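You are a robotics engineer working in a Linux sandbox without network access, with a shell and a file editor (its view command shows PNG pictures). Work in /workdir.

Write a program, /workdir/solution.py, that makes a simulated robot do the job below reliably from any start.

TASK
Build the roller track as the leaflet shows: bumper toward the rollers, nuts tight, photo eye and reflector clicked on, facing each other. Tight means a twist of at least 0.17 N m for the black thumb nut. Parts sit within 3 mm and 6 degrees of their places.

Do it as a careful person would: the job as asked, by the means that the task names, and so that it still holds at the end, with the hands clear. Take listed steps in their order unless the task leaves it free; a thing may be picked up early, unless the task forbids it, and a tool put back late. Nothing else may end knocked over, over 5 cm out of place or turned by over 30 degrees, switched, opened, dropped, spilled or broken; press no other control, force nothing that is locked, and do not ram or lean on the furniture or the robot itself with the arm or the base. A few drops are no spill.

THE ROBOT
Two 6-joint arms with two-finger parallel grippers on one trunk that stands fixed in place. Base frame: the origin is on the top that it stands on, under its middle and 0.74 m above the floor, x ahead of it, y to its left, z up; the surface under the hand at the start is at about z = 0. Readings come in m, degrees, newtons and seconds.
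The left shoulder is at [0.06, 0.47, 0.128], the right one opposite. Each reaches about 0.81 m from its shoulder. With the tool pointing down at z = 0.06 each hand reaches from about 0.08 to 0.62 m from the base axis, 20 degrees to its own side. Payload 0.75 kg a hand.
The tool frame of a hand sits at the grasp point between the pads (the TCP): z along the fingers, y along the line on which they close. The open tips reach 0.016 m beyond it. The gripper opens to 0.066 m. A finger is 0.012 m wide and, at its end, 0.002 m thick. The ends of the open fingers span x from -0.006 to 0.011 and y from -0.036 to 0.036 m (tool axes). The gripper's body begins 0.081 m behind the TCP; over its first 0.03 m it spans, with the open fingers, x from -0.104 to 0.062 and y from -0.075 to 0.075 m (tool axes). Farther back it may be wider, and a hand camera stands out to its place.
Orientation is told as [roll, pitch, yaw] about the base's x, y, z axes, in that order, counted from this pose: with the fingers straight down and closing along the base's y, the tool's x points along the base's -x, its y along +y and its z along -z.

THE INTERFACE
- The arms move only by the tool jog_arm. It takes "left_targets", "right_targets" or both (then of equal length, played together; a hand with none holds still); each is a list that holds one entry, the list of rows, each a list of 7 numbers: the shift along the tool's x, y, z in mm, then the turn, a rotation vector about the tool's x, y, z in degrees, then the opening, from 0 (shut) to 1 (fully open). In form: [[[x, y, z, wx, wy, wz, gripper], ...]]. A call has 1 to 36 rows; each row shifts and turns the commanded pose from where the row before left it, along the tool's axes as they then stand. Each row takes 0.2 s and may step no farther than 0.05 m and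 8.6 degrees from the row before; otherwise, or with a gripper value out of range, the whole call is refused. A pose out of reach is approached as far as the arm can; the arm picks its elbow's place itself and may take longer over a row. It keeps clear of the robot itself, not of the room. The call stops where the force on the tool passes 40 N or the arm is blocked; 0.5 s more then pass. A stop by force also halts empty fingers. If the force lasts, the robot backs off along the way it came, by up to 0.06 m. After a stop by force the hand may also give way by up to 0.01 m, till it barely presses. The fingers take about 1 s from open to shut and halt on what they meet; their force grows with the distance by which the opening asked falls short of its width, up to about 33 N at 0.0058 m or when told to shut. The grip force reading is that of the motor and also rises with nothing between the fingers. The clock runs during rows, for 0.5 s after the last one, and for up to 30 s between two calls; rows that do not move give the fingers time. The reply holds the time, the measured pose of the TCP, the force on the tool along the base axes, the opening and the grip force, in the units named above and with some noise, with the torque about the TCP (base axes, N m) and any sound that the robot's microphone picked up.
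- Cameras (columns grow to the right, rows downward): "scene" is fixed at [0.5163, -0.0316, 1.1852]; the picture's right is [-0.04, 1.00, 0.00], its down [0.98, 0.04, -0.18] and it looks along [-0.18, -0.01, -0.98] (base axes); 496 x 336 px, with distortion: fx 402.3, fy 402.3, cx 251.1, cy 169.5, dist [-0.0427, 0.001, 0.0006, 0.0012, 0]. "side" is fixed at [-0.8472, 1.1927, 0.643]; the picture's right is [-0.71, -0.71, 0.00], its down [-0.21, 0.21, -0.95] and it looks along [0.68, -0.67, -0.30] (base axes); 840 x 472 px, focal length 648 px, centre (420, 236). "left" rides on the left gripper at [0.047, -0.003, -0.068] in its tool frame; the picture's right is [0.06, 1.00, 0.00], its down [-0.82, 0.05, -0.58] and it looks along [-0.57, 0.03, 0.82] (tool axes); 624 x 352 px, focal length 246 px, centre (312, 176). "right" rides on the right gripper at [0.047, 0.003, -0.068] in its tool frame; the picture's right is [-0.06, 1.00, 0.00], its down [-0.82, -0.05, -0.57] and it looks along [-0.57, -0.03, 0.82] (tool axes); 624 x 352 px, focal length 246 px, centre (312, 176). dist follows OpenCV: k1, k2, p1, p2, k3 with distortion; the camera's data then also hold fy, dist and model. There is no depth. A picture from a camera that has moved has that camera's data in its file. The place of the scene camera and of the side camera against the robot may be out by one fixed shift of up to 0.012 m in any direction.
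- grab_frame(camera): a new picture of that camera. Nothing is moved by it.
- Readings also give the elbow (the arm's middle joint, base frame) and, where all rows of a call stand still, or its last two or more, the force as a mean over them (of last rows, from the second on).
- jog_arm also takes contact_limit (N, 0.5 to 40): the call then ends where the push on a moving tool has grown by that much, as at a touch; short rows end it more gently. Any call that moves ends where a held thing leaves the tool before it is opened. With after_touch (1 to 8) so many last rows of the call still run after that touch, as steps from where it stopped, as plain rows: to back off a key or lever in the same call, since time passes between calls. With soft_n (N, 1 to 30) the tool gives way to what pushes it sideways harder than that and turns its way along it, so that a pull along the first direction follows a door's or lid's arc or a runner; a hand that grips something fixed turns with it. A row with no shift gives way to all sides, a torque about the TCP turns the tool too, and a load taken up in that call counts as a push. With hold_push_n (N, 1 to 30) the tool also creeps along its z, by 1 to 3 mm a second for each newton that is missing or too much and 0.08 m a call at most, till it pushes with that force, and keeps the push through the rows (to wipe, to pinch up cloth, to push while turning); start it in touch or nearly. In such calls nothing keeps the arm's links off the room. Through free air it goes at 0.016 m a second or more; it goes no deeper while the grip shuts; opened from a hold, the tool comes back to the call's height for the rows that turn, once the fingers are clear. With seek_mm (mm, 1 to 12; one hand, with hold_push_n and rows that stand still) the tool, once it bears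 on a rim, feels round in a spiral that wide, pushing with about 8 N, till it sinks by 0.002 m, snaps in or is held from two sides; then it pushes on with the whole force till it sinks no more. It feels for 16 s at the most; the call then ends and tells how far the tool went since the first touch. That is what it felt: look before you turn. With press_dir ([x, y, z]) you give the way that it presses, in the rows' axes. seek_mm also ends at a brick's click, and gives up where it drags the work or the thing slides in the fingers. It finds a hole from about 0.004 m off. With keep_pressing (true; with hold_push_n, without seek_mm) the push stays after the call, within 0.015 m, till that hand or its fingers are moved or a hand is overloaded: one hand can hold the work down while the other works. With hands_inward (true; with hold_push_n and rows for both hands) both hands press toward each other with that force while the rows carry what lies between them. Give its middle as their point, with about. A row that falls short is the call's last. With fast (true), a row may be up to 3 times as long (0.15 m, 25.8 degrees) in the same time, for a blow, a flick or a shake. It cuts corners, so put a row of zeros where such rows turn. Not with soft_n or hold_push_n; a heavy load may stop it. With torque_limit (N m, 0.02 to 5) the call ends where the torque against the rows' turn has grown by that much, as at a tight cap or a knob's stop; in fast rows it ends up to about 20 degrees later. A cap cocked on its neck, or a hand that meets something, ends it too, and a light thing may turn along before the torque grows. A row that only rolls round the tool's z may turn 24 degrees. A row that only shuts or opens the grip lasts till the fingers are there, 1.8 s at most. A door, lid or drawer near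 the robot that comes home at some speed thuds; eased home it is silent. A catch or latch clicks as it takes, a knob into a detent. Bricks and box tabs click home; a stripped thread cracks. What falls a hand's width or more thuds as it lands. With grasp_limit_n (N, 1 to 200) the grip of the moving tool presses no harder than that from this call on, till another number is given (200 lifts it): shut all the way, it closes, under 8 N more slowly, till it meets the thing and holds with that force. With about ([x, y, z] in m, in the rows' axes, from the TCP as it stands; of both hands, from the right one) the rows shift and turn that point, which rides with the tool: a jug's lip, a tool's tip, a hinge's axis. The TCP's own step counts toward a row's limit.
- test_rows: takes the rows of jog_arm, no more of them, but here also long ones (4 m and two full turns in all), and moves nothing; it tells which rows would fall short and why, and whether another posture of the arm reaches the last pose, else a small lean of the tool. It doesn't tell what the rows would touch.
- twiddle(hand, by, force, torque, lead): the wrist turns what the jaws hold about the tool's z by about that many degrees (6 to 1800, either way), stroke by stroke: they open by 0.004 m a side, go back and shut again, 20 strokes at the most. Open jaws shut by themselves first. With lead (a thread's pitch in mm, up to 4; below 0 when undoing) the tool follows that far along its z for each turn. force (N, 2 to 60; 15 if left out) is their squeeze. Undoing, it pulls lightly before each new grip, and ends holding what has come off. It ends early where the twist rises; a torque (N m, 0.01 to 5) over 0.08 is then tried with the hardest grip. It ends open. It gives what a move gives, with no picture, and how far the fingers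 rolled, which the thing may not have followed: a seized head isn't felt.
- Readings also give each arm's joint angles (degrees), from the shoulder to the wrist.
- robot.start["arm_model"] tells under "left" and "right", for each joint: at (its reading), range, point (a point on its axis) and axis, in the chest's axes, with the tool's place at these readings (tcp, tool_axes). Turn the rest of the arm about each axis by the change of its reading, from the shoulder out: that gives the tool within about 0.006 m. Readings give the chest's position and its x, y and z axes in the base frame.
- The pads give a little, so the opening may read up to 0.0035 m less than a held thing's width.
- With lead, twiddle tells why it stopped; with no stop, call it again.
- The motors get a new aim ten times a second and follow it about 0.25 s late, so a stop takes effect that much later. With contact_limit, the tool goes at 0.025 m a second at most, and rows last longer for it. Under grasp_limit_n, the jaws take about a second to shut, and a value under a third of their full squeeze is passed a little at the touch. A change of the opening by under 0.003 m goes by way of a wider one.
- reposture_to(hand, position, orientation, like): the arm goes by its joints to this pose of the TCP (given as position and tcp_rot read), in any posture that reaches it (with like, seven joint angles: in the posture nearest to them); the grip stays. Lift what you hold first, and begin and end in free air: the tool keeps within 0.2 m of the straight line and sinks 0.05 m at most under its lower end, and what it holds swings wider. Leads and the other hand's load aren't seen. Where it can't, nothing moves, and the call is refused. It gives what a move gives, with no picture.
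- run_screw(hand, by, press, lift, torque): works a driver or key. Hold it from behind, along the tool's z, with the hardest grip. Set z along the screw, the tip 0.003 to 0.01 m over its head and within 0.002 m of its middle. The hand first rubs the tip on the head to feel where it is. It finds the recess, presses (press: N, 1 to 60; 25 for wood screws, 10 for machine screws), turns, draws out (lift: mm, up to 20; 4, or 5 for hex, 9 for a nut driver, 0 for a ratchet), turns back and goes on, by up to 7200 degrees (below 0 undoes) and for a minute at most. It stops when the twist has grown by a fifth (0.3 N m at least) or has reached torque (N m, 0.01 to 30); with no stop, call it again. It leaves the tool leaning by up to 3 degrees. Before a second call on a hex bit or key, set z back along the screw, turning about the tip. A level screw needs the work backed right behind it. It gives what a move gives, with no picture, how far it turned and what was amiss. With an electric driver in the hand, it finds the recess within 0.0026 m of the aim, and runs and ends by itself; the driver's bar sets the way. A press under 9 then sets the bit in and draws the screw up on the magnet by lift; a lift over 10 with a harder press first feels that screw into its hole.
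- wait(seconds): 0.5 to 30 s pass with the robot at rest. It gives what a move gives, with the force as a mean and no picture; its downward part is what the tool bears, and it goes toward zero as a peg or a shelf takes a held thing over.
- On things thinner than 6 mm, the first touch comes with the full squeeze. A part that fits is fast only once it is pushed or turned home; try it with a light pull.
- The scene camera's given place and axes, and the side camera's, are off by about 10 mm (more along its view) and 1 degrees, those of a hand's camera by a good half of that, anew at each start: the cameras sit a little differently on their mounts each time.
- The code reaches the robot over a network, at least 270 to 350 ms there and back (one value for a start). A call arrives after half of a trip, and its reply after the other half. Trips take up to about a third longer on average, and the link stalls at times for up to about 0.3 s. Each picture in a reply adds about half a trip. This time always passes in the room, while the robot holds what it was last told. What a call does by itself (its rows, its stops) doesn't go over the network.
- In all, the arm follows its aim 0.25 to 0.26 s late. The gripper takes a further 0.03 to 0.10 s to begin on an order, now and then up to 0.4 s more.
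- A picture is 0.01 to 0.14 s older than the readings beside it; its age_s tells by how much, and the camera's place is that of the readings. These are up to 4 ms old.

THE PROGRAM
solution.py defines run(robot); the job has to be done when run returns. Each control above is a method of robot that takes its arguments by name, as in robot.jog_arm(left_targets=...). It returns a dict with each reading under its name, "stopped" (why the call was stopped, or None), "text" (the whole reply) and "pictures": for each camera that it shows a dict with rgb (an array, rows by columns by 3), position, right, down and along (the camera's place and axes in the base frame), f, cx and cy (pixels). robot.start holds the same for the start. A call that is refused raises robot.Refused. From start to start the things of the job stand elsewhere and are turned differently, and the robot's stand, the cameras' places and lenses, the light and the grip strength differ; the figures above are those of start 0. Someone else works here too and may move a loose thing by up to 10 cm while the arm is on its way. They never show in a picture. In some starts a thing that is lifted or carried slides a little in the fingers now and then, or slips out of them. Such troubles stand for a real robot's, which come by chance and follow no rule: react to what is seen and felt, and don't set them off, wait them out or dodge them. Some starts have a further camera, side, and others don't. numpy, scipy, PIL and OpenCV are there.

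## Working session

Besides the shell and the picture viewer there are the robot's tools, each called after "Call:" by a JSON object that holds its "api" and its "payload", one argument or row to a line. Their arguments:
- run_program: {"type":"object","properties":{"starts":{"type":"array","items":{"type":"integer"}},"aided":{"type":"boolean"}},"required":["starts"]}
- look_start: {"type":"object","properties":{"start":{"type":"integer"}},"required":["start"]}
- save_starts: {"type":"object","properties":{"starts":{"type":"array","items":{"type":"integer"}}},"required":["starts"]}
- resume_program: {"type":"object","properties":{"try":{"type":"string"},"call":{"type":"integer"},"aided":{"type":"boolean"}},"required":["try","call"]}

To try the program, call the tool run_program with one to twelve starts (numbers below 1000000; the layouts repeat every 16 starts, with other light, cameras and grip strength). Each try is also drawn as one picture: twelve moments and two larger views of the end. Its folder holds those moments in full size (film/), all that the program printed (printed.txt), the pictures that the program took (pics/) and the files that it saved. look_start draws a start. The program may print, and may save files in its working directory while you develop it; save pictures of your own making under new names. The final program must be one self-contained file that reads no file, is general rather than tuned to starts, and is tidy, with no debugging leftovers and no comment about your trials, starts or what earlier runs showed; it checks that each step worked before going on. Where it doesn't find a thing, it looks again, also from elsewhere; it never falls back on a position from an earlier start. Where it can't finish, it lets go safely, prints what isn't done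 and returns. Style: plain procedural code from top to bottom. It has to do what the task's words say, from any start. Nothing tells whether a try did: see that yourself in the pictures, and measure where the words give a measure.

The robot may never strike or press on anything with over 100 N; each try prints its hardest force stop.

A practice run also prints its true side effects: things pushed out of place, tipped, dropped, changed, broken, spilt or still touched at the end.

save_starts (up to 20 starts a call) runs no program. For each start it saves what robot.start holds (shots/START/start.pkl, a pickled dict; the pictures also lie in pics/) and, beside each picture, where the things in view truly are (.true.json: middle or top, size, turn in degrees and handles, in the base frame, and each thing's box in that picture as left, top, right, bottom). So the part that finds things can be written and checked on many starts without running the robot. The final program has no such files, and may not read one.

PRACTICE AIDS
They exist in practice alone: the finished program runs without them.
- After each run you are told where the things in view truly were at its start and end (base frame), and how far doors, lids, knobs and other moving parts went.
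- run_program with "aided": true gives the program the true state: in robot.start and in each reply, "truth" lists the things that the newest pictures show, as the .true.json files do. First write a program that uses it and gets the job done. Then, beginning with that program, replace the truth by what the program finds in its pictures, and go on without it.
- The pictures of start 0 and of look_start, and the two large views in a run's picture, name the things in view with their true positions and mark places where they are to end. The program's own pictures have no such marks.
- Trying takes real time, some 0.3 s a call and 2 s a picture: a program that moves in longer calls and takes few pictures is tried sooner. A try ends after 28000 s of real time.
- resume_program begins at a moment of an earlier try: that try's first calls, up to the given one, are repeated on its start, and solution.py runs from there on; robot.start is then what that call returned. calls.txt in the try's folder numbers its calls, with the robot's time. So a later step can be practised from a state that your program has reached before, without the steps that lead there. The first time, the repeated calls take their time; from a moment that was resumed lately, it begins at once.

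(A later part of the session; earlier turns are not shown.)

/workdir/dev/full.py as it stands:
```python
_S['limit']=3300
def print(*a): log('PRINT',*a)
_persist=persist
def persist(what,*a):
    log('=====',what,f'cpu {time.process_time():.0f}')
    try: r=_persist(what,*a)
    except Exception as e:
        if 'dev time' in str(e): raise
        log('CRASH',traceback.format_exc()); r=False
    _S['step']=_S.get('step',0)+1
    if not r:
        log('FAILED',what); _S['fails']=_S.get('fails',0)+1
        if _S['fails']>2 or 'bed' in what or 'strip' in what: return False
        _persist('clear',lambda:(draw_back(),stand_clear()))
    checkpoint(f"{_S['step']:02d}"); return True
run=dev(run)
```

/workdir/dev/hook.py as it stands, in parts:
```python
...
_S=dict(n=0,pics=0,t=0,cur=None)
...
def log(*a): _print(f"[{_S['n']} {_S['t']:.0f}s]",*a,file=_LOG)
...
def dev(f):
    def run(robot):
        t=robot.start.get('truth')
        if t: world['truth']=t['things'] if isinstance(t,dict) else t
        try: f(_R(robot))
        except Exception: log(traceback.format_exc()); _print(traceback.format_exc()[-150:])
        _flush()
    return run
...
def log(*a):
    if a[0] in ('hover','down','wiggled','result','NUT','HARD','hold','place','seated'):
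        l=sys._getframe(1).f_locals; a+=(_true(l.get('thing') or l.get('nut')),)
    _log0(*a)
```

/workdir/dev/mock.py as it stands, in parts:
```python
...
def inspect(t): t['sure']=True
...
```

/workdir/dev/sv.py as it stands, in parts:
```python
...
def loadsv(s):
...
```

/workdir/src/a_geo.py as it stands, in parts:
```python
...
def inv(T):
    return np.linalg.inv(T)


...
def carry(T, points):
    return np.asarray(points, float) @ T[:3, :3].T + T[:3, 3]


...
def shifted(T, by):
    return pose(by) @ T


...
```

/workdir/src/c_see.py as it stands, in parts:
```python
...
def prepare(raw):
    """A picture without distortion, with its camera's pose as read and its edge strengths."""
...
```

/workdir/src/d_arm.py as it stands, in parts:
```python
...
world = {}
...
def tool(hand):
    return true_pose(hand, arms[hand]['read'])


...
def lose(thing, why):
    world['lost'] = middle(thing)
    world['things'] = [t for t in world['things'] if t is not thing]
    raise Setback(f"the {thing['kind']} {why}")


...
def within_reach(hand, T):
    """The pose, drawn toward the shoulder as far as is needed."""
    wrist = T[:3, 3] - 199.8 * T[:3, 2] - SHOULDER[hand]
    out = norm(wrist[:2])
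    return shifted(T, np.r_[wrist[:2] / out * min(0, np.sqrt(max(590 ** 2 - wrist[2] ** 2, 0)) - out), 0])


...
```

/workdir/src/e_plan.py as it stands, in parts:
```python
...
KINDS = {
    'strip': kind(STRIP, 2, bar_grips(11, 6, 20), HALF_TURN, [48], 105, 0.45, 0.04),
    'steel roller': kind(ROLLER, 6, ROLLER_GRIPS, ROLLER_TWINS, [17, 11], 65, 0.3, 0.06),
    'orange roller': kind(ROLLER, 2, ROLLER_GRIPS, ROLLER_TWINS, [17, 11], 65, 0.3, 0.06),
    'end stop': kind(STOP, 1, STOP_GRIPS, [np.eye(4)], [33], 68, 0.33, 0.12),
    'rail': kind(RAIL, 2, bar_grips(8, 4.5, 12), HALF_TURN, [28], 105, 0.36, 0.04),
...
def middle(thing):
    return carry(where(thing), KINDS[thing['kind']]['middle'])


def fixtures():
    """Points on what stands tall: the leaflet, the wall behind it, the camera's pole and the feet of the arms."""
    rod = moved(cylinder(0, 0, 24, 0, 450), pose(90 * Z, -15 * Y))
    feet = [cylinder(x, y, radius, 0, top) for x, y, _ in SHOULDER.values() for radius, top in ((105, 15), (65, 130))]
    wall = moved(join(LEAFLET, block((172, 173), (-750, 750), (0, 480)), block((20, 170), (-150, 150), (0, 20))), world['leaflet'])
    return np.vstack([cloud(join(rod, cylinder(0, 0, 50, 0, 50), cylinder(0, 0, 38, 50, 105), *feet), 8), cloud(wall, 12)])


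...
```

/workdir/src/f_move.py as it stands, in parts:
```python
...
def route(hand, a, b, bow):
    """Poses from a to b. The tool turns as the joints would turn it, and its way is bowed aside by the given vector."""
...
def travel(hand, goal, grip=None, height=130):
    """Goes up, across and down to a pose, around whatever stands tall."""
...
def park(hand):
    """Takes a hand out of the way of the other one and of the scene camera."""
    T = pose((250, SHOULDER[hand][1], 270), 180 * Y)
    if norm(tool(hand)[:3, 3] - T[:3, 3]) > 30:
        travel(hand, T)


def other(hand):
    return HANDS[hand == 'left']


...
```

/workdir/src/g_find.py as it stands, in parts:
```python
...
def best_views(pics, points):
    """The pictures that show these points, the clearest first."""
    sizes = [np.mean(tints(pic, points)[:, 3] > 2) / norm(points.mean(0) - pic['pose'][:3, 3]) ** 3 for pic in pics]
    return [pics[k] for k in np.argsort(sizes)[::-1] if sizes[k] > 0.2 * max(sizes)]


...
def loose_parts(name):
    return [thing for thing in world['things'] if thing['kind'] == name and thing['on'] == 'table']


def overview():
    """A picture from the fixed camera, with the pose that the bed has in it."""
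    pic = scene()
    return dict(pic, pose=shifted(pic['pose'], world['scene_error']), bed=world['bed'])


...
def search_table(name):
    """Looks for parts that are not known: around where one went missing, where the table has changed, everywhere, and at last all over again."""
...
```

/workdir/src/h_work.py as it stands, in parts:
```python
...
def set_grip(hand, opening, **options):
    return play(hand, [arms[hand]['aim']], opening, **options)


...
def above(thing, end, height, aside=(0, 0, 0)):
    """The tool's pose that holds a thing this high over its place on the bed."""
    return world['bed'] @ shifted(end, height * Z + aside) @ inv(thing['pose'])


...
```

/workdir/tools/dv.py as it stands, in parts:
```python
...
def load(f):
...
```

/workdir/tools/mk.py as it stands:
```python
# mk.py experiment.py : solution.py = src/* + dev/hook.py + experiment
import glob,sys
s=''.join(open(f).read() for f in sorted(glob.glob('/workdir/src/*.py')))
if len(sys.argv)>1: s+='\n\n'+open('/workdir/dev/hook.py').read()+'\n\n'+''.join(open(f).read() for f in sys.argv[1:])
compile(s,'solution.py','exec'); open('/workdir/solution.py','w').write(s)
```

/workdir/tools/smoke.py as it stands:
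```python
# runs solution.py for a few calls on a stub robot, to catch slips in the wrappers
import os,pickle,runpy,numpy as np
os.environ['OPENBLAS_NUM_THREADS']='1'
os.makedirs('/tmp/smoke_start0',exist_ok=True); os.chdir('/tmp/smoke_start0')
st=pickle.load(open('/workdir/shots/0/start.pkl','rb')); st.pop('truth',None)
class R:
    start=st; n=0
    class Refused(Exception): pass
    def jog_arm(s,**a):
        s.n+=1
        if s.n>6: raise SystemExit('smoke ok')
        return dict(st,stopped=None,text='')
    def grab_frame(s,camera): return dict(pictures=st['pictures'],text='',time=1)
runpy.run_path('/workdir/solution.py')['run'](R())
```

```bash
cd /workdir && cat > dev/stress.py <<'EOF'
# forced drops on the way to the bed (dev only)
_no=int(os.getcwd().split('start')[-1].split('_')[0].split('/')[0] or 0) if 'start' in os.getcwd() else 0
_rng=np.random.default_rng(_no)
_PL={87:['nut','end stop'],88:['rail','photo eye'],89:['strip','nut'],90:['reflector','roller'],91:['end stop','photo eye'],94:['rail','nut'],70:['strip','roller'],68:['reflector','roller'],34:['nut','roller']}
_DR=[['roller',int(_rng.integers(1,8))]]+[[k,int(_rng.integers(0,dict(nut=4,strip=2,rail=2,roller=8).get(k,1)))] for k in _PL.get(_no,[])]
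log('DROPS',_DR)
_bo=bring_over
def bring_over(thing,end):
    go=False
    for d in _DR:
        if d[0] in thing['kind']:
            d[1]-=1; go|=d[1]==-1
    if go:
        hand=thing['on']; park(other(hand)); a=tool(hand); b=above(thing,end,70)
        a,b=(within_reach(hand, shifted(T, max(0, 130 - T[2, 3]) * Z)) for T in (a,b))
        path=route(hand,a,b,(0,0,0)); k=int(len(path)*_rng.uniform(.55,1.))
        travel(hand,path[min(k,len(path)-1)])
        log('DROP',thing['kind'],'at',middle(thing),'in bed',carry(inv(world['bed']),middle(thing)))
        set_grip(hand,thing['width']+12); set_grip(hand,0)
    _bo(thing,end)
_pe=persist
class _Over(Exception): pass
_g0=grab
def grab(c):
    if _S['t']>_S.get('steplim',1e9): _S['steplim']=1e9; raise _Over('step budget')
    return _g0(c)
def persist(what,*a):
    _S['steplim']=_S['t']+750
    return _pe(what,*a)
_S['limit']=3800
EOF
python - <<'EOF'
s=open('/workdir/dev/full.py').read()
open('/workdir/dev/full0.py','w').write(s.replace('run=dev(run)\n',''))
open('/workdir/dev/go.py','w').write('run=dev(run)\n')
EOF
python tools/mk.py dev/full0.py dev/stress.py dev/go.py && python tools/smoke.py; cat /tmp/smoke_start0/log.txt | head
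```

```text
[0 0s] DROPS [['roller', 6]]
[0 0s] ===== find the bed cpu 1
[0 0s]   p0 LEAFLET m0.41 n251 [-61.87 -18.06  -0.57   0.1   -0.99  -1.61] sd [ 2.7  3.3 16.3  1.1  0.6  0.2] 0.1s
[0 0s]   p0 LEAFLET m0.40 n253 [-59.25 -34.35  -0.4   -0.06  -1.11  -1.67] sd [2.3 2.5 8.1 1.3 0.5 0.2] 0.1s
[0 0s]   p0 LEAFLET m0.30 n273 [21.54  9.7   0.07  0.65  0.31  3.12] sd [1.6 2.3 3.7 1.  0.4 0.3] 0.1s
[0 0s]   p0 LEAFLET m0.22 n261 [-55.83 -39.24  -1.01  -0.03  -0.53  -2.01] sd [4.6 2.2 4.6 0.8 1.1 0.4] 0.1s
[0 0s]   p0 LEAFLET m0.78 n229 [19.7  31.65  1.96 -0.91  1.06 -1.66] sd [0.5 1.5 4.7 0.5 0.3 0.2] 0.1s
[0 0s]   p0 LEAFLET m0.58 n228 [ 20.9  -14.4    1.47  -0.24   1.04  -1.53] sd [0.6 1.8 8.8 1.  0.5 0.2] 0.1s
[0 0s]   p0 LEAFLET m0.78 n229 [-20.27  31.66   1.95  -0.9    1.05  -1.66] sd [0.5 1.5 4.6 0.5 0.3 0.2] 0.1s
[0 0s]   p0 LEAFLET m0.77 n215 [-20.25 -58.05   1.34  -0.85   1.09  -1.67] sd [0.5 1.6 4.7 0.5 0.3 0.2] 0.1s
smoke ok
```

```bash
cd /workdir && cat > /tmp/t.py <<'EOF'
exec(open('/workdir/dev/sv.py').read())
def log(*a): print(*a)
P,D=loadsv(86); world.update(things=pickle.load(open('/tmp/things86.pkl','rb')),misses=[],bare=False,surveys=1,scene_error=np.zeros(3),bad_grips=[],lost=None)
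world['fixtures']=fixtures()
import random
def look_at(hand,target,d,aside=0,slant=7):
    b=best_views(P,np.array([target,target+1.])); return random.choice(b[:3]) if b else None
st=pickle.load(open('/workdir/shots/6/start.pkl','rb'))
def grab(c): return prepare(st['pictures']['scene'])
def park(h): pass
world['overview']=dict(overview(),place=None)
st=pickle.load(open('/workdir/shots/5/start.pkl','rb'))
for k in ('nut','reflector','photo eye'):
    t=loose_parts(k)[0]; t0=time.process_time()
    try: inspect(t); print(len(t['near']))
    except Setback as e: print(e)
    print('cpu',time.process_time()-t0)
for k in KINDS:
    t=loose_parts(k)[0]; t0=time.process_time()
    try: lose(t,'x')
    except Setback: pass
    world['lost']=world['bed'][:3,3]
    if k in('nut','rail'):
        for t in loose_parts(k): world['things']=[x for x in world['things'] if x is not t]
    search_table(k); print(k,len(loose_parts(k)),'cpu',time.process_time()-t0,flush=True)
EOF
python /tmp/t.py 2>&1 | cut -c1-220
```

```text
INSPECT 0.6961932422178964 [-0.3   0.19  0.48  1.6   0.81 -0.22] [0.02 0.02 1.  ]
0
cpu 0.5542765889999999
INSPECT 0.45312987294527896 [-0.17 -0.    1.99  0.04  0.18 -0.21] [-0.01 -0.02  1.  ]
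0
cpu 0.6987335560000001
INSPECT 0.5266792473773663 [-0.1  -0.34 -0.86 -0.07  0.45  0.6 ] [-0.03  0.    1.  ]
0
cpu 0.8550584060000004
STRAY strip [408. 402.] 0.0 False (np.float64(0.23), array([408.17, 396.87,   6.5 ]), array([ 0.01, -1.  ,  0.01]))
STRAY strip [308. 482.] 148.9655172413793 False (np.float64(0.02), array([308., 482.,  11.]), array([ 0., -1., -0.]))
STRAY strip [388. 358.] 0.0 False (np.float64(0.22), array([386.75, 357.73,  15.32]), array([ 0.  ,  0.01, -1.  ]))
STRAY strip [356. 232.] 170.68965517241378 False (np.float64(0.08), array([356., 232.,  14.]), array([ 0.,  0., -1.]))
strip 1 cpu 1.5815515850000001
STRAY steel roller [ 228. -296.] 90.0 False (np.float64(0.1), array([ 228., -296.,   14.]), array([0., 0., 1.]))
STRAY steel roller [ 380. -296.] 90.0 False (np.float64(0.28), array([ 402.29, -294.42,   22.58]), array([-0.,  0.,  1.]))
STRAY steel roller [196. 438.] 145.3846153846154 False (np.float64(0.02), array([196., 438.,  14.]), array([0., 0., 1.]))
STRAY steel roller [490. 270.] 0.0 False (np.float64(0.44), array([479.71, 267.06,  19.79]), array([0., 0., 1.]))
steel roller 6 cpu 0.7116462210000005
STRAY orange roller [360. 358.] 0.0 False (np.float64(0.09), array([360., 358.,  14.]), array([0., 0., 1.]))
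STRAY orange roller [ 286. -284.] 90.0 False (np.float64(0.36), array([ 296.13, -281.02,   17.53]), array([ 0.02, -0.  ,  1.  ]))
STRAY orange roller [198. 436.] 150.0 False (np.float64(0.01), array([198., 436.,  14.]), array([0., 0., 1.]))
STRAY orange roller [490. 270.] 0.0 False (np.float64(0.14), array([492.08, 266.08,  17.13]), array([-0.01, -0.  ,  1.  ]))
orange roller 1 cpu 0.4723216050000003
STRAY end stop [ 228. -296.] 90.0 False (np.float64(0.15), array([ 245.39, -294.79,   31.61]), array([ 0.  , -0.02,  1.  ])) (np.float64(0.2), array([ 227.81, -290.2 ,    8.72]), array([0.01, 1.  , 0.08]))
STRAY end stop [186. 444.] 146.25 False (np.float64(0.01), array([186., 444.,  30.]), array([0., 0., 1.])) (np.float64(0.01), array([186., 444.,  10.]), array([0., 1., 0.]))
STRAY end stop [ 380. -292.] 90.0 False (np.float64(0.1), array([ 380., -292.,   30.]), array([0., 0., 1.])) (np.float64(0.11), array([ 380., -292.,   10.]), array([0., 1., 0.]))
STRAY end stop [418. 356.] 0.0 False (np.float64(0.22), array([405.72, 362.28,  35.31]), array([ 0.  , -0.03,  1.  ])) (np.float64(0.25), array([435.15, 371.63,   5.96]), array([-0.01, -1.  , -0.  ]))
end stop 1 cpu 1.5288832350000003
STRAY rail [406. 402.] 0.0 False (np.float64(0.74), array([405.9 , 399.03,  13.92]), array([ 0.  , -0.02,  1.  ]))
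STRAY rail [388. 358.] 0.0 False (np.float64(0.44), array([387.1 , 353.79,  13.79]), array([-0.  ,  0.02,  1.  ]))
STRAY rail [308. 482.] 147.76119402985077 False (np.float64(0.02), array([308., 482.,  10.]), array([0., 0., 1.]))
STRAY rail [358. 232.] 171.94029850746273 False (np.float64(0.05), array([358., 232.,  11.]), array([0., 1., 0.]))
  stock rail 0.87 0.87 0.05 0.02
  stock strip 0.58 0.56 0.15
  stock orange roller 0.50 0.07 0.05
rail 2 cpu 4.451025876999999
STRAY nut [ 342. -340.] 0.0 False (np.float64(0.73), array([ 350.93, -343.52,   16.93]), array([ 0.03, -0.01,  1.  ]))
nut 1 cpu 0.36996789500000027
STRAY photo eye [ 340. -340.] 0.0 False (np.float64(0.09), array([ 340. , -340. ,   16.7]), array([0., 1., 0.]))
STRAY photo eye [ 188. -442.] 0.0 False (np.float64(0.04), array([ 188. , -442. ,   15.3]), array([-1.,  0.,  0.]))
STRAY photo eye [ 360. -394.] 0.0 False (np.float64(0.06), array([ 360. , -394. ,   15.3]), array([-1.,  0.,  0.]))
STRAY photo eye [ 674. -106.] 0.0 False (np.float64(0.07), array([ 674. , -106. ,   15.3]), array([-1.,  0.,  0.]))
  stock photo eye 0.36
  stock nut 0.70 0.70 0.37 0.33 0.33
photo eye 1 cpu 8.101423747999998
STRAY reflector [ 340. -340.] 0.0 False (np.float64(0.12), array([ 349.3 , -339.41,   21.48]), array([ 0.06,  0.02, -1.  ]))
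STRAY reflector [ 672. -108.] 0.0 False (np.float64(0.07), array([ 672.  , -108.  ,   12.55]), array([-1.,  0.,  0.]))
STRAY reflector [ 188. -444.] 0.0 False (np.float64(0.02), array([ 188.  , -444.  ,   12.55]), array([1., 0., 0.]))
STRAY reflector [532. 270.] 0.0 False (np.float64(0.21), array([527.59, 265.05,  15.44]), array([ 0.13, -0.99,  0.02]))
  stock reflector 0.51 0.51 0.24
reflector 1 cpu 10.332258541999998
```

Call:
{"api": "run_program", "payload": {
  "starts": [87,88,89,90,91,94,70,68,34],
  "aided": true
}}

```text
start 87: the program ran to its end; ended at 3262 s after 1279 calls; force stops 0; side effects: none; picture: runs/023_start87/film.png
truly, at the start (base frame, m): roller track bed middle [0.256, 0.045, 0.033], turned -87.0 degrees; white bearing strip middle [0.306, 0.387, 0.018], turned 4.0 degrees; teal guide rail middle [0.346, 0.545, 0.011], turned -159.0 degrees; white bearing strip middle [0.308, 0.35, 0.018], turned 2.0 degrees; teal guide rail middle [0.305, 0.44, 0.014], turned 2.0 degrees; steel roller middle [0.135, -0.318, 0.016], turned 101.0 degrees; steel roller middle [0.249, -0.451, 0.01], turned 178.0 degrees; steel roller middle [0.21, -0.212, 0.019], turned -169.0 degrees; steel roller middle [0.321, -0.244, 0.018], turned 0.0 degrees; steel roller middle [0.414, -0.455, 0.01], turned -90.0 degrees; steel roller middle [0.435, -0.244, 0.018], turned 0.0 degrees; orange brake roller middle [-0.01, -0.19, 0.01], turned 39.0 degrees; orange brake roller middle [0.397, -0.244, 0.018], turned 0.0 degrees; yellow end stop middle [0.375, 0.302, 0.034], turned -88.0 degrees; black thumb nut middle [0.092, -0.102, 0.007], turned 40.0 degrees; black thumb nut middle [0.267, -0.32, 0.015], turned -34.0 degrees
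truly, at the end (base frame, m): roller track bed middle [0.255, 0.045, 0.033], turned -87.0 degrees; white bearing strip middle [0.19, 0.056, 0.028], turned -88.0 degrees; teal guide rail middle [0.379, 0.577, 0.006], turned -160.0 degrees; white bearing strip middle [0.32, 0.063, 0.028], turned -87.0 degrees; teal guide rail middle [0.32, 0.062, 0.044], turned -87.0 degrees; steel roller middle [0.254, 0.113, 0.03], turned -87.0 degrees; steel roller middle [0.255, 0.077, 0.03], turned -87.0 degrees; steel roller middle [0.257, 0.036, 0.036], turned -64.0 degrees; steel roller middle [0.25, 0.182, 0.03], turned 93.0 degrees; steel roller middle [0.257, 0.007, 0.03], turned 93.0 degrees; steel roller middle [0.252, 0.147, 0.03], turned 93.0 degrees; orange brake roller middle [0.261, -0.063, 0.03], turned -87.0 degrees; orange brake roller middle [0.259, -0.028, 0.03], turned -87.0 degrees; yellow end stop middle [0.262, -0.099, 0.036], turned -87.0 degrees; black thumb nut middle [0.325, -0.043, 0.056], turned 16.0 degrees; black thumb nut middle [0.315, 0.167, 0.056], turned 161.0 degrees

start 88: the program ran to its end; ended at 1837 s after 838 calls; force stops 0; side effects: none; picture: runs/023_start88/film.png
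truly, at the start (base frame, m): roller track bed middle [0.297, -0.017, 0.033], turned -88.0 degrees; white bearing strip middle [0.349, 0.307, 0.018], turned 1.0 degrees; teal guide rail middle [0.314, 0.478, 0.006], turned -168.0 degrees; white bearing strip middle [0.35, 0.262, 0.018], turned 1.0 degrees; teal guide rail middle [0.302, 0.371, 0.014], turned -8.0 degrees; steel roller middle [0.296, -0.511, 0.01], turned -5.0 degrees; steel roller middle [0.064, -0.26, 0.01], turned 152.0 degrees; steel roller middle [0.333, -0.294, 0.018], turned 0.0 degrees; steel roller middle [0.371, -0.294, 0.018], turned 0.0 degrees; steel roller middle [0.406, -0.522, 0.01], turned 113.0 degrees; steel roller middle [0.639, -0.39, 0.01], turned -87.0 degrees; orange brake roller middle [0.138, -0.215, 0.01], turned -180.0 degrees; orange brake roller middle [0.447, -0.294, 0.018], turned 0.0 degrees; yellow end stop middle [0.417, 0.214, 0.034], turned -89.0 degrees; black thumb nut middle [0.256, -0.349, 0.015], turned -53.0 degrees; black thumb nut middle [0.481, -0.132, 0.007], turned -21.0 degrees
truly, at the end (base frame, m): roller track bed middle [0.297, -0.017, 0.033], turned -88.0 degrees; white bearing strip middle [0.232, -0.004, 0.028], turned -88.0 degrees; teal guide rail middle [0.32, 0.479, 0.006], turned -168.0 degrees; white bearing strip middle [0.362, -0.001, 0.028], turned -88.0 degrees; teal guide rail middle [0.365, 0.025, 0.044], turned -76.0 degrees; steel roller middle [0.294, 0.085, 0.03], turned 91.0 degrees; steel roller middle [0.281, -0.04, 0.036], turned 100.0 degrees; steel roller middle [0.296, 0.05, 0.03], turned -88.0 degrees; steel roller middle [0.294, 0.12, 0.03], turned 91.0 degrees; steel roller middle [0.298, 0.016, 0.03], turned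 92.0 degrees; steel roller middle [0.639, -0.39, 0.01], turned -87.0 degrees; orange brake roller middle [0.301, -0.124, 0.03], turned -88.0 degrees; orange brake roller middle [0.3, -0.089, 0.03], turned -88.0 degrees; yellow end stop middle [0.302, -0.161, 0.036], turned -88.0 degrees; black thumb nut middle [0.256, -0.349, 0.015], turned -53.0 degrees; black thumb nut middle [0.481, -0.132, 0.007], turned -21.0 degrees

start 89: the program ran to its end; ended at 962 s after 354 calls; force stops 0; side effects: none; picture: runs/023_start89/film.png
truly, at the start (base frame, m): roller track bed middle [0.303, -0.006, 0.033], turned -91.0 degrees; white bearing strip middle [0.352, 0.313, 0.018], turned 0.0 degrees; teal guide rail middle [0.352, 0.403, 0.014], turned 0.0 degrees; white bearing strip middle [0.412, 0.498, 0.01], turned 6.0 degrees; teal guide rail middle [0.352, 0.358, 0.014], turned 0.0 degrees; steel roller middle [0.096, -0.187, 0.01], turned 40.0 degrees; steel roller middle [0.25, -0.462, 0.015], turned -166.0 degrees; steel roller middle [0.387, -0.479, 0.01], turned -78.0 degrees; steel roller middle [0.371, -0.294, 0.018], turned 0.0 degrees; steel roller middle [0.409, -0.294, 0.018], turned 0.0 degrees; steel roller middle [0.485, -0.294, 0.018], turned 0.0 degrees; orange brake roller middle [0.295, -0.294, 0.018], turned 0.0 degrees; orange brake roller middle [0.438, -0.41, 0.018], turned 87.0 degrees; yellow end stop middle [0.418, 0.218, 0.034], turned -90.0 degrees; black thumb nut middle [0.245, -0.323, 0.015], turned -102.0 degrees; black thumb nut middle [0.622, -0.332, 0.007], turned -167.0 degrees
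truly, at the end (base frame, m): roller track bed middle [0.303, -0.006, 0.033], turned -91.0 degrees; white bearing strip middle [0.368, 0.005, 0.028], turned 89.0 degrees; teal guide rail middle [0.352, 0.403, 0.014], turned 0.0 degrees; white bearing strip middle [0.214, 0.031, 0.023], turned -75.0 degrees; teal guide rail middle [0.352, 0.358, 0.014], turned 0.0 degrees; steel roller middle [0.096, -0.187, 0.01], turned 40.0 degrees; steel roller middle [0.25, -0.462, 0.015], turned -166.0 degrees; steel roller middle [0.387, -0.479, 0.01], turned -78.0 degrees; steel roller middle [0.371, -0.294, 0.018], turned 0.0 degrees; steel roller middle [0.409, -0.294, 0.018], turned 0.0 degrees; steel roller middle [0.485, -0.294, 0.018], turned 0.0 degrees; orange brake roller middle [0.295, -0.294, 0.018], turned 0.0 degrees; orange brake roller middle [0.438, -0.41, 0.018], turned 87.0 degrees; yellow end stop middle [0.418, 0.218, 0.034], turned -90.0 degrees; black thumb nut middle [0.245, -0.323, 0.015], turned -102.0 degrees; black thumb nut middle [0.622, -0.332, 0.007], turned -167.0 degrees

start 90: the program ran to its end; ended at 2251 s after 851 calls; force stops 1, the hardest at 47 N; side effects: none; picture: runs/023_start90/film.png
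truly, at the start (base frame, m): roller track bed middle [0.312, -0.061, 0.033], turned -92.0 degrees; white bearing strip middle [0.432, 0.275, 0.018], turned 171.0 degrees; teal guide rail middle [0.358, 0.445, 0.006], turned -25.0 degrees; white bearing strip middle [0.352, 0.218, 0.018], turned 0.0 degrees; teal guide rail middle [0.17, 0.087, 0.006], turned 90.0 degrees; steel roller middle [0.219, -0.344, 0.018], turned 0.0 degrees; steel roller middle [0.616, -0.493, 0.01], turned -95.0 degrees; steel roller middle [0.101, -0.3, 0.01], turned 175.0 degrees; steel roller middle [0.371, -0.344, 0.018], turned 0.0 degrees; steel roller middle [0.409, -0.344, 0.018], turned 0.0 degrees; steel roller middle [0.485, -0.344, 0.018], turned 0.0 degrees; orange brake roller middle [0.295, -0.344, 0.018], turned 0.0 degrees; orange brake roller middle [0.447, -0.344, 0.018], turned 0.0 degrees; yellow end stop middle [0.418, 0.168, 0.034], turned -90.0 degrees; black thumb nut middle [0.616, -0.298, 0.007], turned -20.0 degrees; black thumb nut middle [0.294, -0.513, 0.007], turned -101.0 degrees
truly, at the end (base frame, m): roller track bed middle [0.312, -0.061, 0.033], turned -92.0 degrees; white bearing strip middle [0.378, -0.051, 0.028], turned -92.0 degrees; teal guide rail middle [0.358, 0.445, 0.006], turned -25.0 degrees; white bearing strip middle [0.247, -0.046, 0.028], turned -92.0 degrees; teal guide rail middle [0.18, 0.086, 0.006], turned 89.0 degrees; steel roller middle [0.317, 0.039, 0.03], turned -92.0 degrees; steel roller middle [0.318, -0.141, 0.033], turned -73.0 degrees; steel roller middle [0.313, -0.067, 0.03], turned 88.0 degrees; steel roller middle [0.318, 0.074, 0.03], turned 88.0 degrees; steel roller middle [0.315, 0.004, 0.03], turned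 88.0 degrees; steel roller middle [0.315, -0.031, 0.03], turned -92.0 degrees; orange brake roller middle [0.507, -0.008, 0.027], turned 115.0 degrees; orange brake roller middle [0.308, -0.171, 0.03], turned -92.0 degrees; yellow end stop middle [0.307, -0.206, 0.036], turned -92.0 degrees; black thumb nut middle [0.616, -0.298, 0.007], turned -20.0 degrees; black thumb nut middle [0.294, -0.513, 0.007], turned -101.0 degrees

start 91: the program ran to its end; ended at 2806 s after 956 calls; force stops 9, the hardest at 64 N; side effects: none; picture: runs/023_start91/film.png
truly, at the start (base frame, m): roller track bed middle [0.317, -0.03, 0.033], turned -90.0 degrees; white bearing strip middle [0.352, 0.313, 0.018], turned 0.0 degrees; teal guide rail middle [0.352, 0.403, 0.014], turned 0.0 degrees; white bearing strip middle [0.352, 0.268, 0.018], turned 0.0 degrees; teal guide rail middle [0.3, 0.505, 0.006], turned 158.0 degrees; steel roller middle [0.218, -0.392, 0.018], turned -1.0 degrees; steel roller middle [0.133, -0.164, 0.01], turned -168.0 degrees; steel roller middle [0.333, -0.294, 0.018], turned 0.0 degrees; steel roller middle [0.371, -0.294, 0.018], turned 0.0 degrees; steel roller middle [0.536, -0.205, 0.01], turned -173.0 degrees; steel roller middle [0.491, -0.463, 0.015], turned 172.0 degrees; orange brake roller middle [0.295, -0.294, 0.018], turned 0.0 degrees; orange brake roller middle [0.447, -0.294, 0.018], turned 0.0 degrees; yellow end stop middle [0.418, 0.218, 0.034], turned -90.0 degrees; black thumb nut middle [0.334, -0.46, 0.007], turned 145.0 degrees; black thumb nut middle [0.563, -0.276, 0.007], turned -126.0 degrees
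truly, at the end (base frame, m): roller track bed middle [0.317, -0.03, 0.033], turned -90.0 degrees; white bearing strip middle [0.382, -0.016, 0.028], turned 91.0 degrees; teal guide rail middle [0.353, 0.403, 0.014], turned 0.0 degrees; white bearing strip middle [0.251, -0.017, 0.028], turned -89.0 degrees; teal guide rail middle [0.3, 0.505, 0.006], turned 158.0 degrees; steel roller middle [0.317, 0.001, 0.03], turned -89.0 degrees; steel roller middle [0.319, -0.035, 0.03], turned 90.0 degrees; steel roller middle [0.316, 0.036, 0.03], turned -89.0 degrees; steel roller middle [0.317, 0.071, 0.03], turned -90.0 degrees; steel roller middle [0.536, -0.205, 0.01], turned -173.0 degrees; steel roller middle [0.315, 0.106, 0.03], turned -89.0 degrees; orange brake roller middle [0.317, -0.14, 0.03], turned 90.0 degrees; orange brake roller middle [0.319, -0.104, 0.03], turned -90.0 degrees; yellow end stop middle [0.314, -0.165, 0.052], turned -99.0 degrees; black thumb nut middle [0.334, -0.46, 0.007], turned 145.0 degrees; black thumb nut middle [0.563, -0.276, 0.007], turned -126.0 degrees

start 94: the program ran to its end; ended at 2542 s after 1177 calls; force stops 0; side effects: none; picture: runs/023_start94/film.png
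truly, at the start (base frame, m): roller track bed middle [0.315, 0.034, 0.033], turned -90.0 degrees; white bearing strip middle [0.345, 0.365, 0.018], turned 1.0 degrees; teal guide rail middle [0.363, 0.531, 0.011], turned 34.0 degrees; white bearing strip middle [0.346, 0.32, 0.018], turned 1.0 degrees; teal guide rail middle [0.344, 0.41, 0.014], turned 1.0 degrees; steel roller middle [0.219, -0.244, 0.018], turned 0.0 degrees; steel roller middle [0.089, -0.28, 0.01], turned 127.0 degrees; steel roller middle [0.081, -0.111, 0.01], turned 125.0 degrees; steel roller middle [0.647, -0.301, 0.01], turned 58.0 degrees; steel roller middle [0.409, -0.244, 0.018], turned 0.0 degrees; steel roller middle [0.477, -0.005, 0.01], turned -169.0 degrees; orange brake roller middle [0.295, -0.244, 0.018], turned 0.0 degrees; orange brake roller middle [0.465, -0.461, 0.01], turned -104.0 degrees; yellow end stop middle [0.413, 0.271, 0.034], turned -89.0 degrees; black thumb nut middle [0.344, -0.376, 0.015], turned 88.0 degrees; black thumb nut middle [0.276, -0.461, 0.007], turned -91.0 degrees
truly, at the end (base frame, m): roller track bed middle [0.313, 0.035, 0.033], turned -89.0 degrees; white bearing strip middle [0.378, 0.049, 0.028], turned -89.0 degrees; teal guide rail middle [0.377, 0.05, 0.044], turned -89.0 degrees; white bearing strip middle [0.248, 0.048, 0.028], turned -90.0 degrees; teal guide rail middle [0.248, 0.048, 0.044], turned 90.0 degrees; steel roller middle [0.313, 0.066, 0.03], turned -90.0 degrees; steel roller middle [0.311, 0.101, 0.03], turned -90.0 degrees; steel roller middle [0.311, 0.17, 0.03], turned 90.0 degrees; steel roller middle [0.312, -0.005, 0.03], turned 90.0 degrees; steel roller middle [0.312, 0.136, 0.03], turned 91.0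 degrees; steel roller middle [0.313, 0.032, 0.03], turned -90.0 degrees; orange brake roller middle [0.314, -0.074, 0.03], turned -90.0 degrees; orange brake roller middle [0.314, -0.04, 0.03], turned 90.0 degrees; yellow end stop middle [0.315, -0.111, 0.036], turned -89.0 degrees; black thumb nut middle [0.249, -0.057, 0.056], turned 99.0 degrees; black thumb nut middle [0.379, -0.056, 0.056], turned 109.0 degrees

start 70: the program ran to its end; ended at 2697 s after 1137 calls; force stops 9, the hardest at 57 N; side effects: none; picture: runs/023_start70/film.png
truly, at the start (base frame, m): roller track bed middle [0.338, 0.04, 0.033], turned 5.0 degrees; white bearing strip middle [0.352, 0.313, 0.018], turned 0.0 degrees; teal guide rail middle [0.352, 0.403, 0.014], turned 0.0 degrees; white bearing strip middle [0.402, 0.271, 0.018], turned 1.0 degrees; teal guide rail middle [0.352, 0.358, 0.014], turned 0.0 degrees; steel roller middle [0.066, -0.235, 0.01], turned -11.0 degrees; steel roller middle [0.26, -0.278, 0.018], turned 1.0 degrees; steel roller middle [0.25, -0.497, 0.01], turned -92.0 degrees; steel roller middle [0.147, -0.243, 0.01], turned 18.0 degrees; steel roller middle [0.412, -0.276, 0.018], turned 1.0 degrees; steel roller middle [0.488, -0.276, 0.018], turned 1.0 degrees; orange brake roller middle [0.298, -0.278, 0.018], turned 1.0 degrees; orange brake roller middle [0.45, -0.276, 0.018], turned 1.0 degrees; yellow end stop middle [0.418, 0.218, 0.034], turned -90.0 degrees; black thumb nut middle [0.372, -0.475, 0.007], turned 65.0 degrees; black thumb nut middle [0.494, -0.371, 0.015], turned 79.0 degrees
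truly, at the end (base frame, m): roller track bed middle [0.338, 0.04, 0.033], turned 5.0 degrees; white bearing strip middle [0.33, -0.026, 0.028], turned -175.0 degrees; teal guide rail middle [0.319, 0.103, 0.044], turned 5.0 degrees; white bearing strip middle [0.318, 0.104, 0.028], turned -175.0 degrees; teal guide rail middle [0.329, -0.026, 0.044], turned 5.0 degrees; steel roller middle [0.272, 0.035, 0.03], turned -175.0 degrees; steel roller middle [0.341, 0.041, 0.03], turned -175.0 degrees; steel roller middle [0.238, 0.032, 0.03], turned -175.0 degrees; steel roller middle [0.147, -0.243, 0.01], turned 18.0 degrees; steel roller middle [0.377, 0.043, 0.03], turned 5.0 degrees; steel roller middle [0.307, 0.037, 0.03], turned -175.0 degrees; orange brake roller middle [0.447, 0.051, 0.03], turned -175.0 degrees; orange brake roller middle [0.411, 0.048, 0.03], turned -175.0 degrees; yellow end stop middle [0.483, 0.052, 0.036], turned 5.0 degrees; black thumb nut middle [0.435, -0.017, 0.056], turned -121.0 degrees; black thumb nut middle [0.214, 0.095, 0.056], turned 30.0 degrees

start 68: the program ran to its end; ended at 3651 s after 1598 calls; force stops 1, the hardest at 40 N; side effects: none; picture: runs/023_start68/film.png
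truly, at the start (base frame, m): roller track bed middle [0.265, -0.066, 0.033], turned -90.0 degrees; white bearing strip middle [0.306, 0.251, 0.018], turned -1.0 degrees; teal guide rail middle [0.307, 0.341, 0.014], turned -1.0 degrees; white bearing strip middle [0.382, 0.438, 0.01], turned 1.0 degrees; teal guide rail middle [0.234, 0.382, 0.006], turned 180.0 degrees; steel roller middle [-0.015, -0.223, 0.01], turned -172.0 degrees; steel roller middle [0.327, -0.587, 0.01], turned -122.0 degrees; steel roller middle [0.428, -0.036, 0.01], turned -19.0 degrees; steel roller middle [0.321, -0.344, 0.018], turned 0.0 degrees; steel roller middle [0.359, -0.344, 0.018], turned 0.0 degrees; steel roller middle [0.435, -0.344, 0.018], turned 0.0 degrees; orange brake roller middle [0.245, -0.344, 0.018], turned 0.0 degrees; orange brake roller middle [0.397, -0.344, 0.018], turned 0.0 degrees; yellow end stop middle [0.371, 0.155, 0.034], turned -91.0 degrees; black thumb nut middle [0.281, -0.49, 0.008], turned -73.0 degrees; black thumb nut middle [0.213, -0.45, 0.015], turned 141.0 degrees
truly, at the end (base frame, m): roller track bed middle [0.264, -0.065, 0.033], turned -90.0 degrees; white bearing strip middle [0.199, -0.051, 0.028], turned -90.0 degrees; teal guide rail middle [0.199, -0.052, 0.044], turned -90.0 degrees; white bearing strip middle [0.33, -0.051, 0.028], turned -90.0 degrees; teal guide rail middle [0.234, 0.382, 0.006], turned 180.0 degrees; steel roller middle [0.265, -0.104, 0.03], turned -90.0 degrees; steel roller middle [0.265, -0.069, 0.03], turned 90.0 degrees; steel roller middle [0.273, -0.018, 0.034], turned 75.0 degrees; steel roller middle [0.265, 0.037, 0.03], turned -90.0 degrees; steel roller middle [0.264, 0.072, 0.03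], turned -90.0 degrees; steel roller middle [0.266, 0.002, 0.03], turned -90.0 degrees; orange brake roller middle [0.264, -0.173, 0.03], turned 90.0 degrees; orange brake roller middle [0.265, -0.139, 0.03], turned -90.0 degrees; yellow end stop middle [0.264, -0.21, 0.036], turned -90.0 degrees; black thumb nut middle [0.199, 0.053, 0.056], turned 120.0 degrees; black thumb nut middle [0.329, 0.054, 0.056], turned -4.0 degrees

start 34: the program ran to its end; ended at 3048 s after 1090 calls; force stops 0; side effects: none; picture: runs/023_start34/film.png
truly, at the start (base frame, m): roller track bed middle [0.28, 0.054, 0.033], turned 180.0 degrees; white bearing strip middle [0.302, 0.363, 0.018], turned 0.0 degrees; teal guide rail middle [0.309, 0.551, 0.006], turned -16.0 degrees; white bearing strip middle [0.302, 0.318, 0.018], turned 0.0 degrees; teal guide rail middle [0.342, 0.416, 0.014], turned 4.0 degrees; steel roller middle [0.025, -0.129, 0.01], turned -91.0 degrees; steel roller middle [0.354, -0.108, 0.01], turned 109.0 degrees; steel roller middle [0.283, -0.244, 0.018], turned 0.0 degrees; steel roller middle [0.462, -0.424, 0.01], turned -89.0 degrees; steel roller middle [0.359, -0.244, 0.018], turned 0.0 degrees; steel roller middle [0.435, -0.244, 0.018], turned 0.0 degrees; orange brake roller middle [0.556, -0.323, 0.01], turned 30.0 degrees; orange brake roller middle [0.397, -0.244, 0.018], turned 0.0 degrees; yellow end stop middle [0.368, 0.268, 0.034], turned -90.0 degrees; black thumb nut middle [0.271, -0.459, 0.007], turned 92.0 degrees; black thumb nut middle [0.185, -0.38, 0.015], turned -16.0 degrees
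truly, at the end (base frame, m): roller track bed middle [0.278, 0.057, 0.033], turned 180.0 degrees; white bearing strip middle [0.291, -0.008, 0.028], turned 179.0 degrees; teal guide rail middle [0.291, 0.123, 0.044], turned -180.0 degrees; white bearing strip middle [0.292, 0.123, 0.028], turned -180.0 degrees; teal guide rail middle [0.291, -0.008, 0.044], turned -180.0 degrees; steel roller middle [0.415, 0.057, 0.03], turned 180.0 degrees; steel roller middle [0.309, 0.058, 0.03], turned 0.0 degrees; steel roller middle [0.378, 0.058, 0.03], turned 180.0 degrees; steel roller middle [0.274, 0.057, 0.03], turned 180.0 degrees; steel roller middle [0.345, 0.058, 0.03], turned 180.0 degrees; steel roller middle [0.24, 0.058, 0.03], turned 0.0 degrees; orange brake roller middle [0.204, 0.059, 0.03], turned 0.0 degrees; orange brake roller middle [0.169, 0.059, 0.03], turned -180.0 degrees; yellow end stop middle [0.133, 0.057, 0.036], turned 180.0 degrees; black thumb nut middle [0.329, -0.12, 0.007], turned -59.0 degrees; black thumb nut middle [0.397, 0.122, 0.056], turned 56.0 degrees
```

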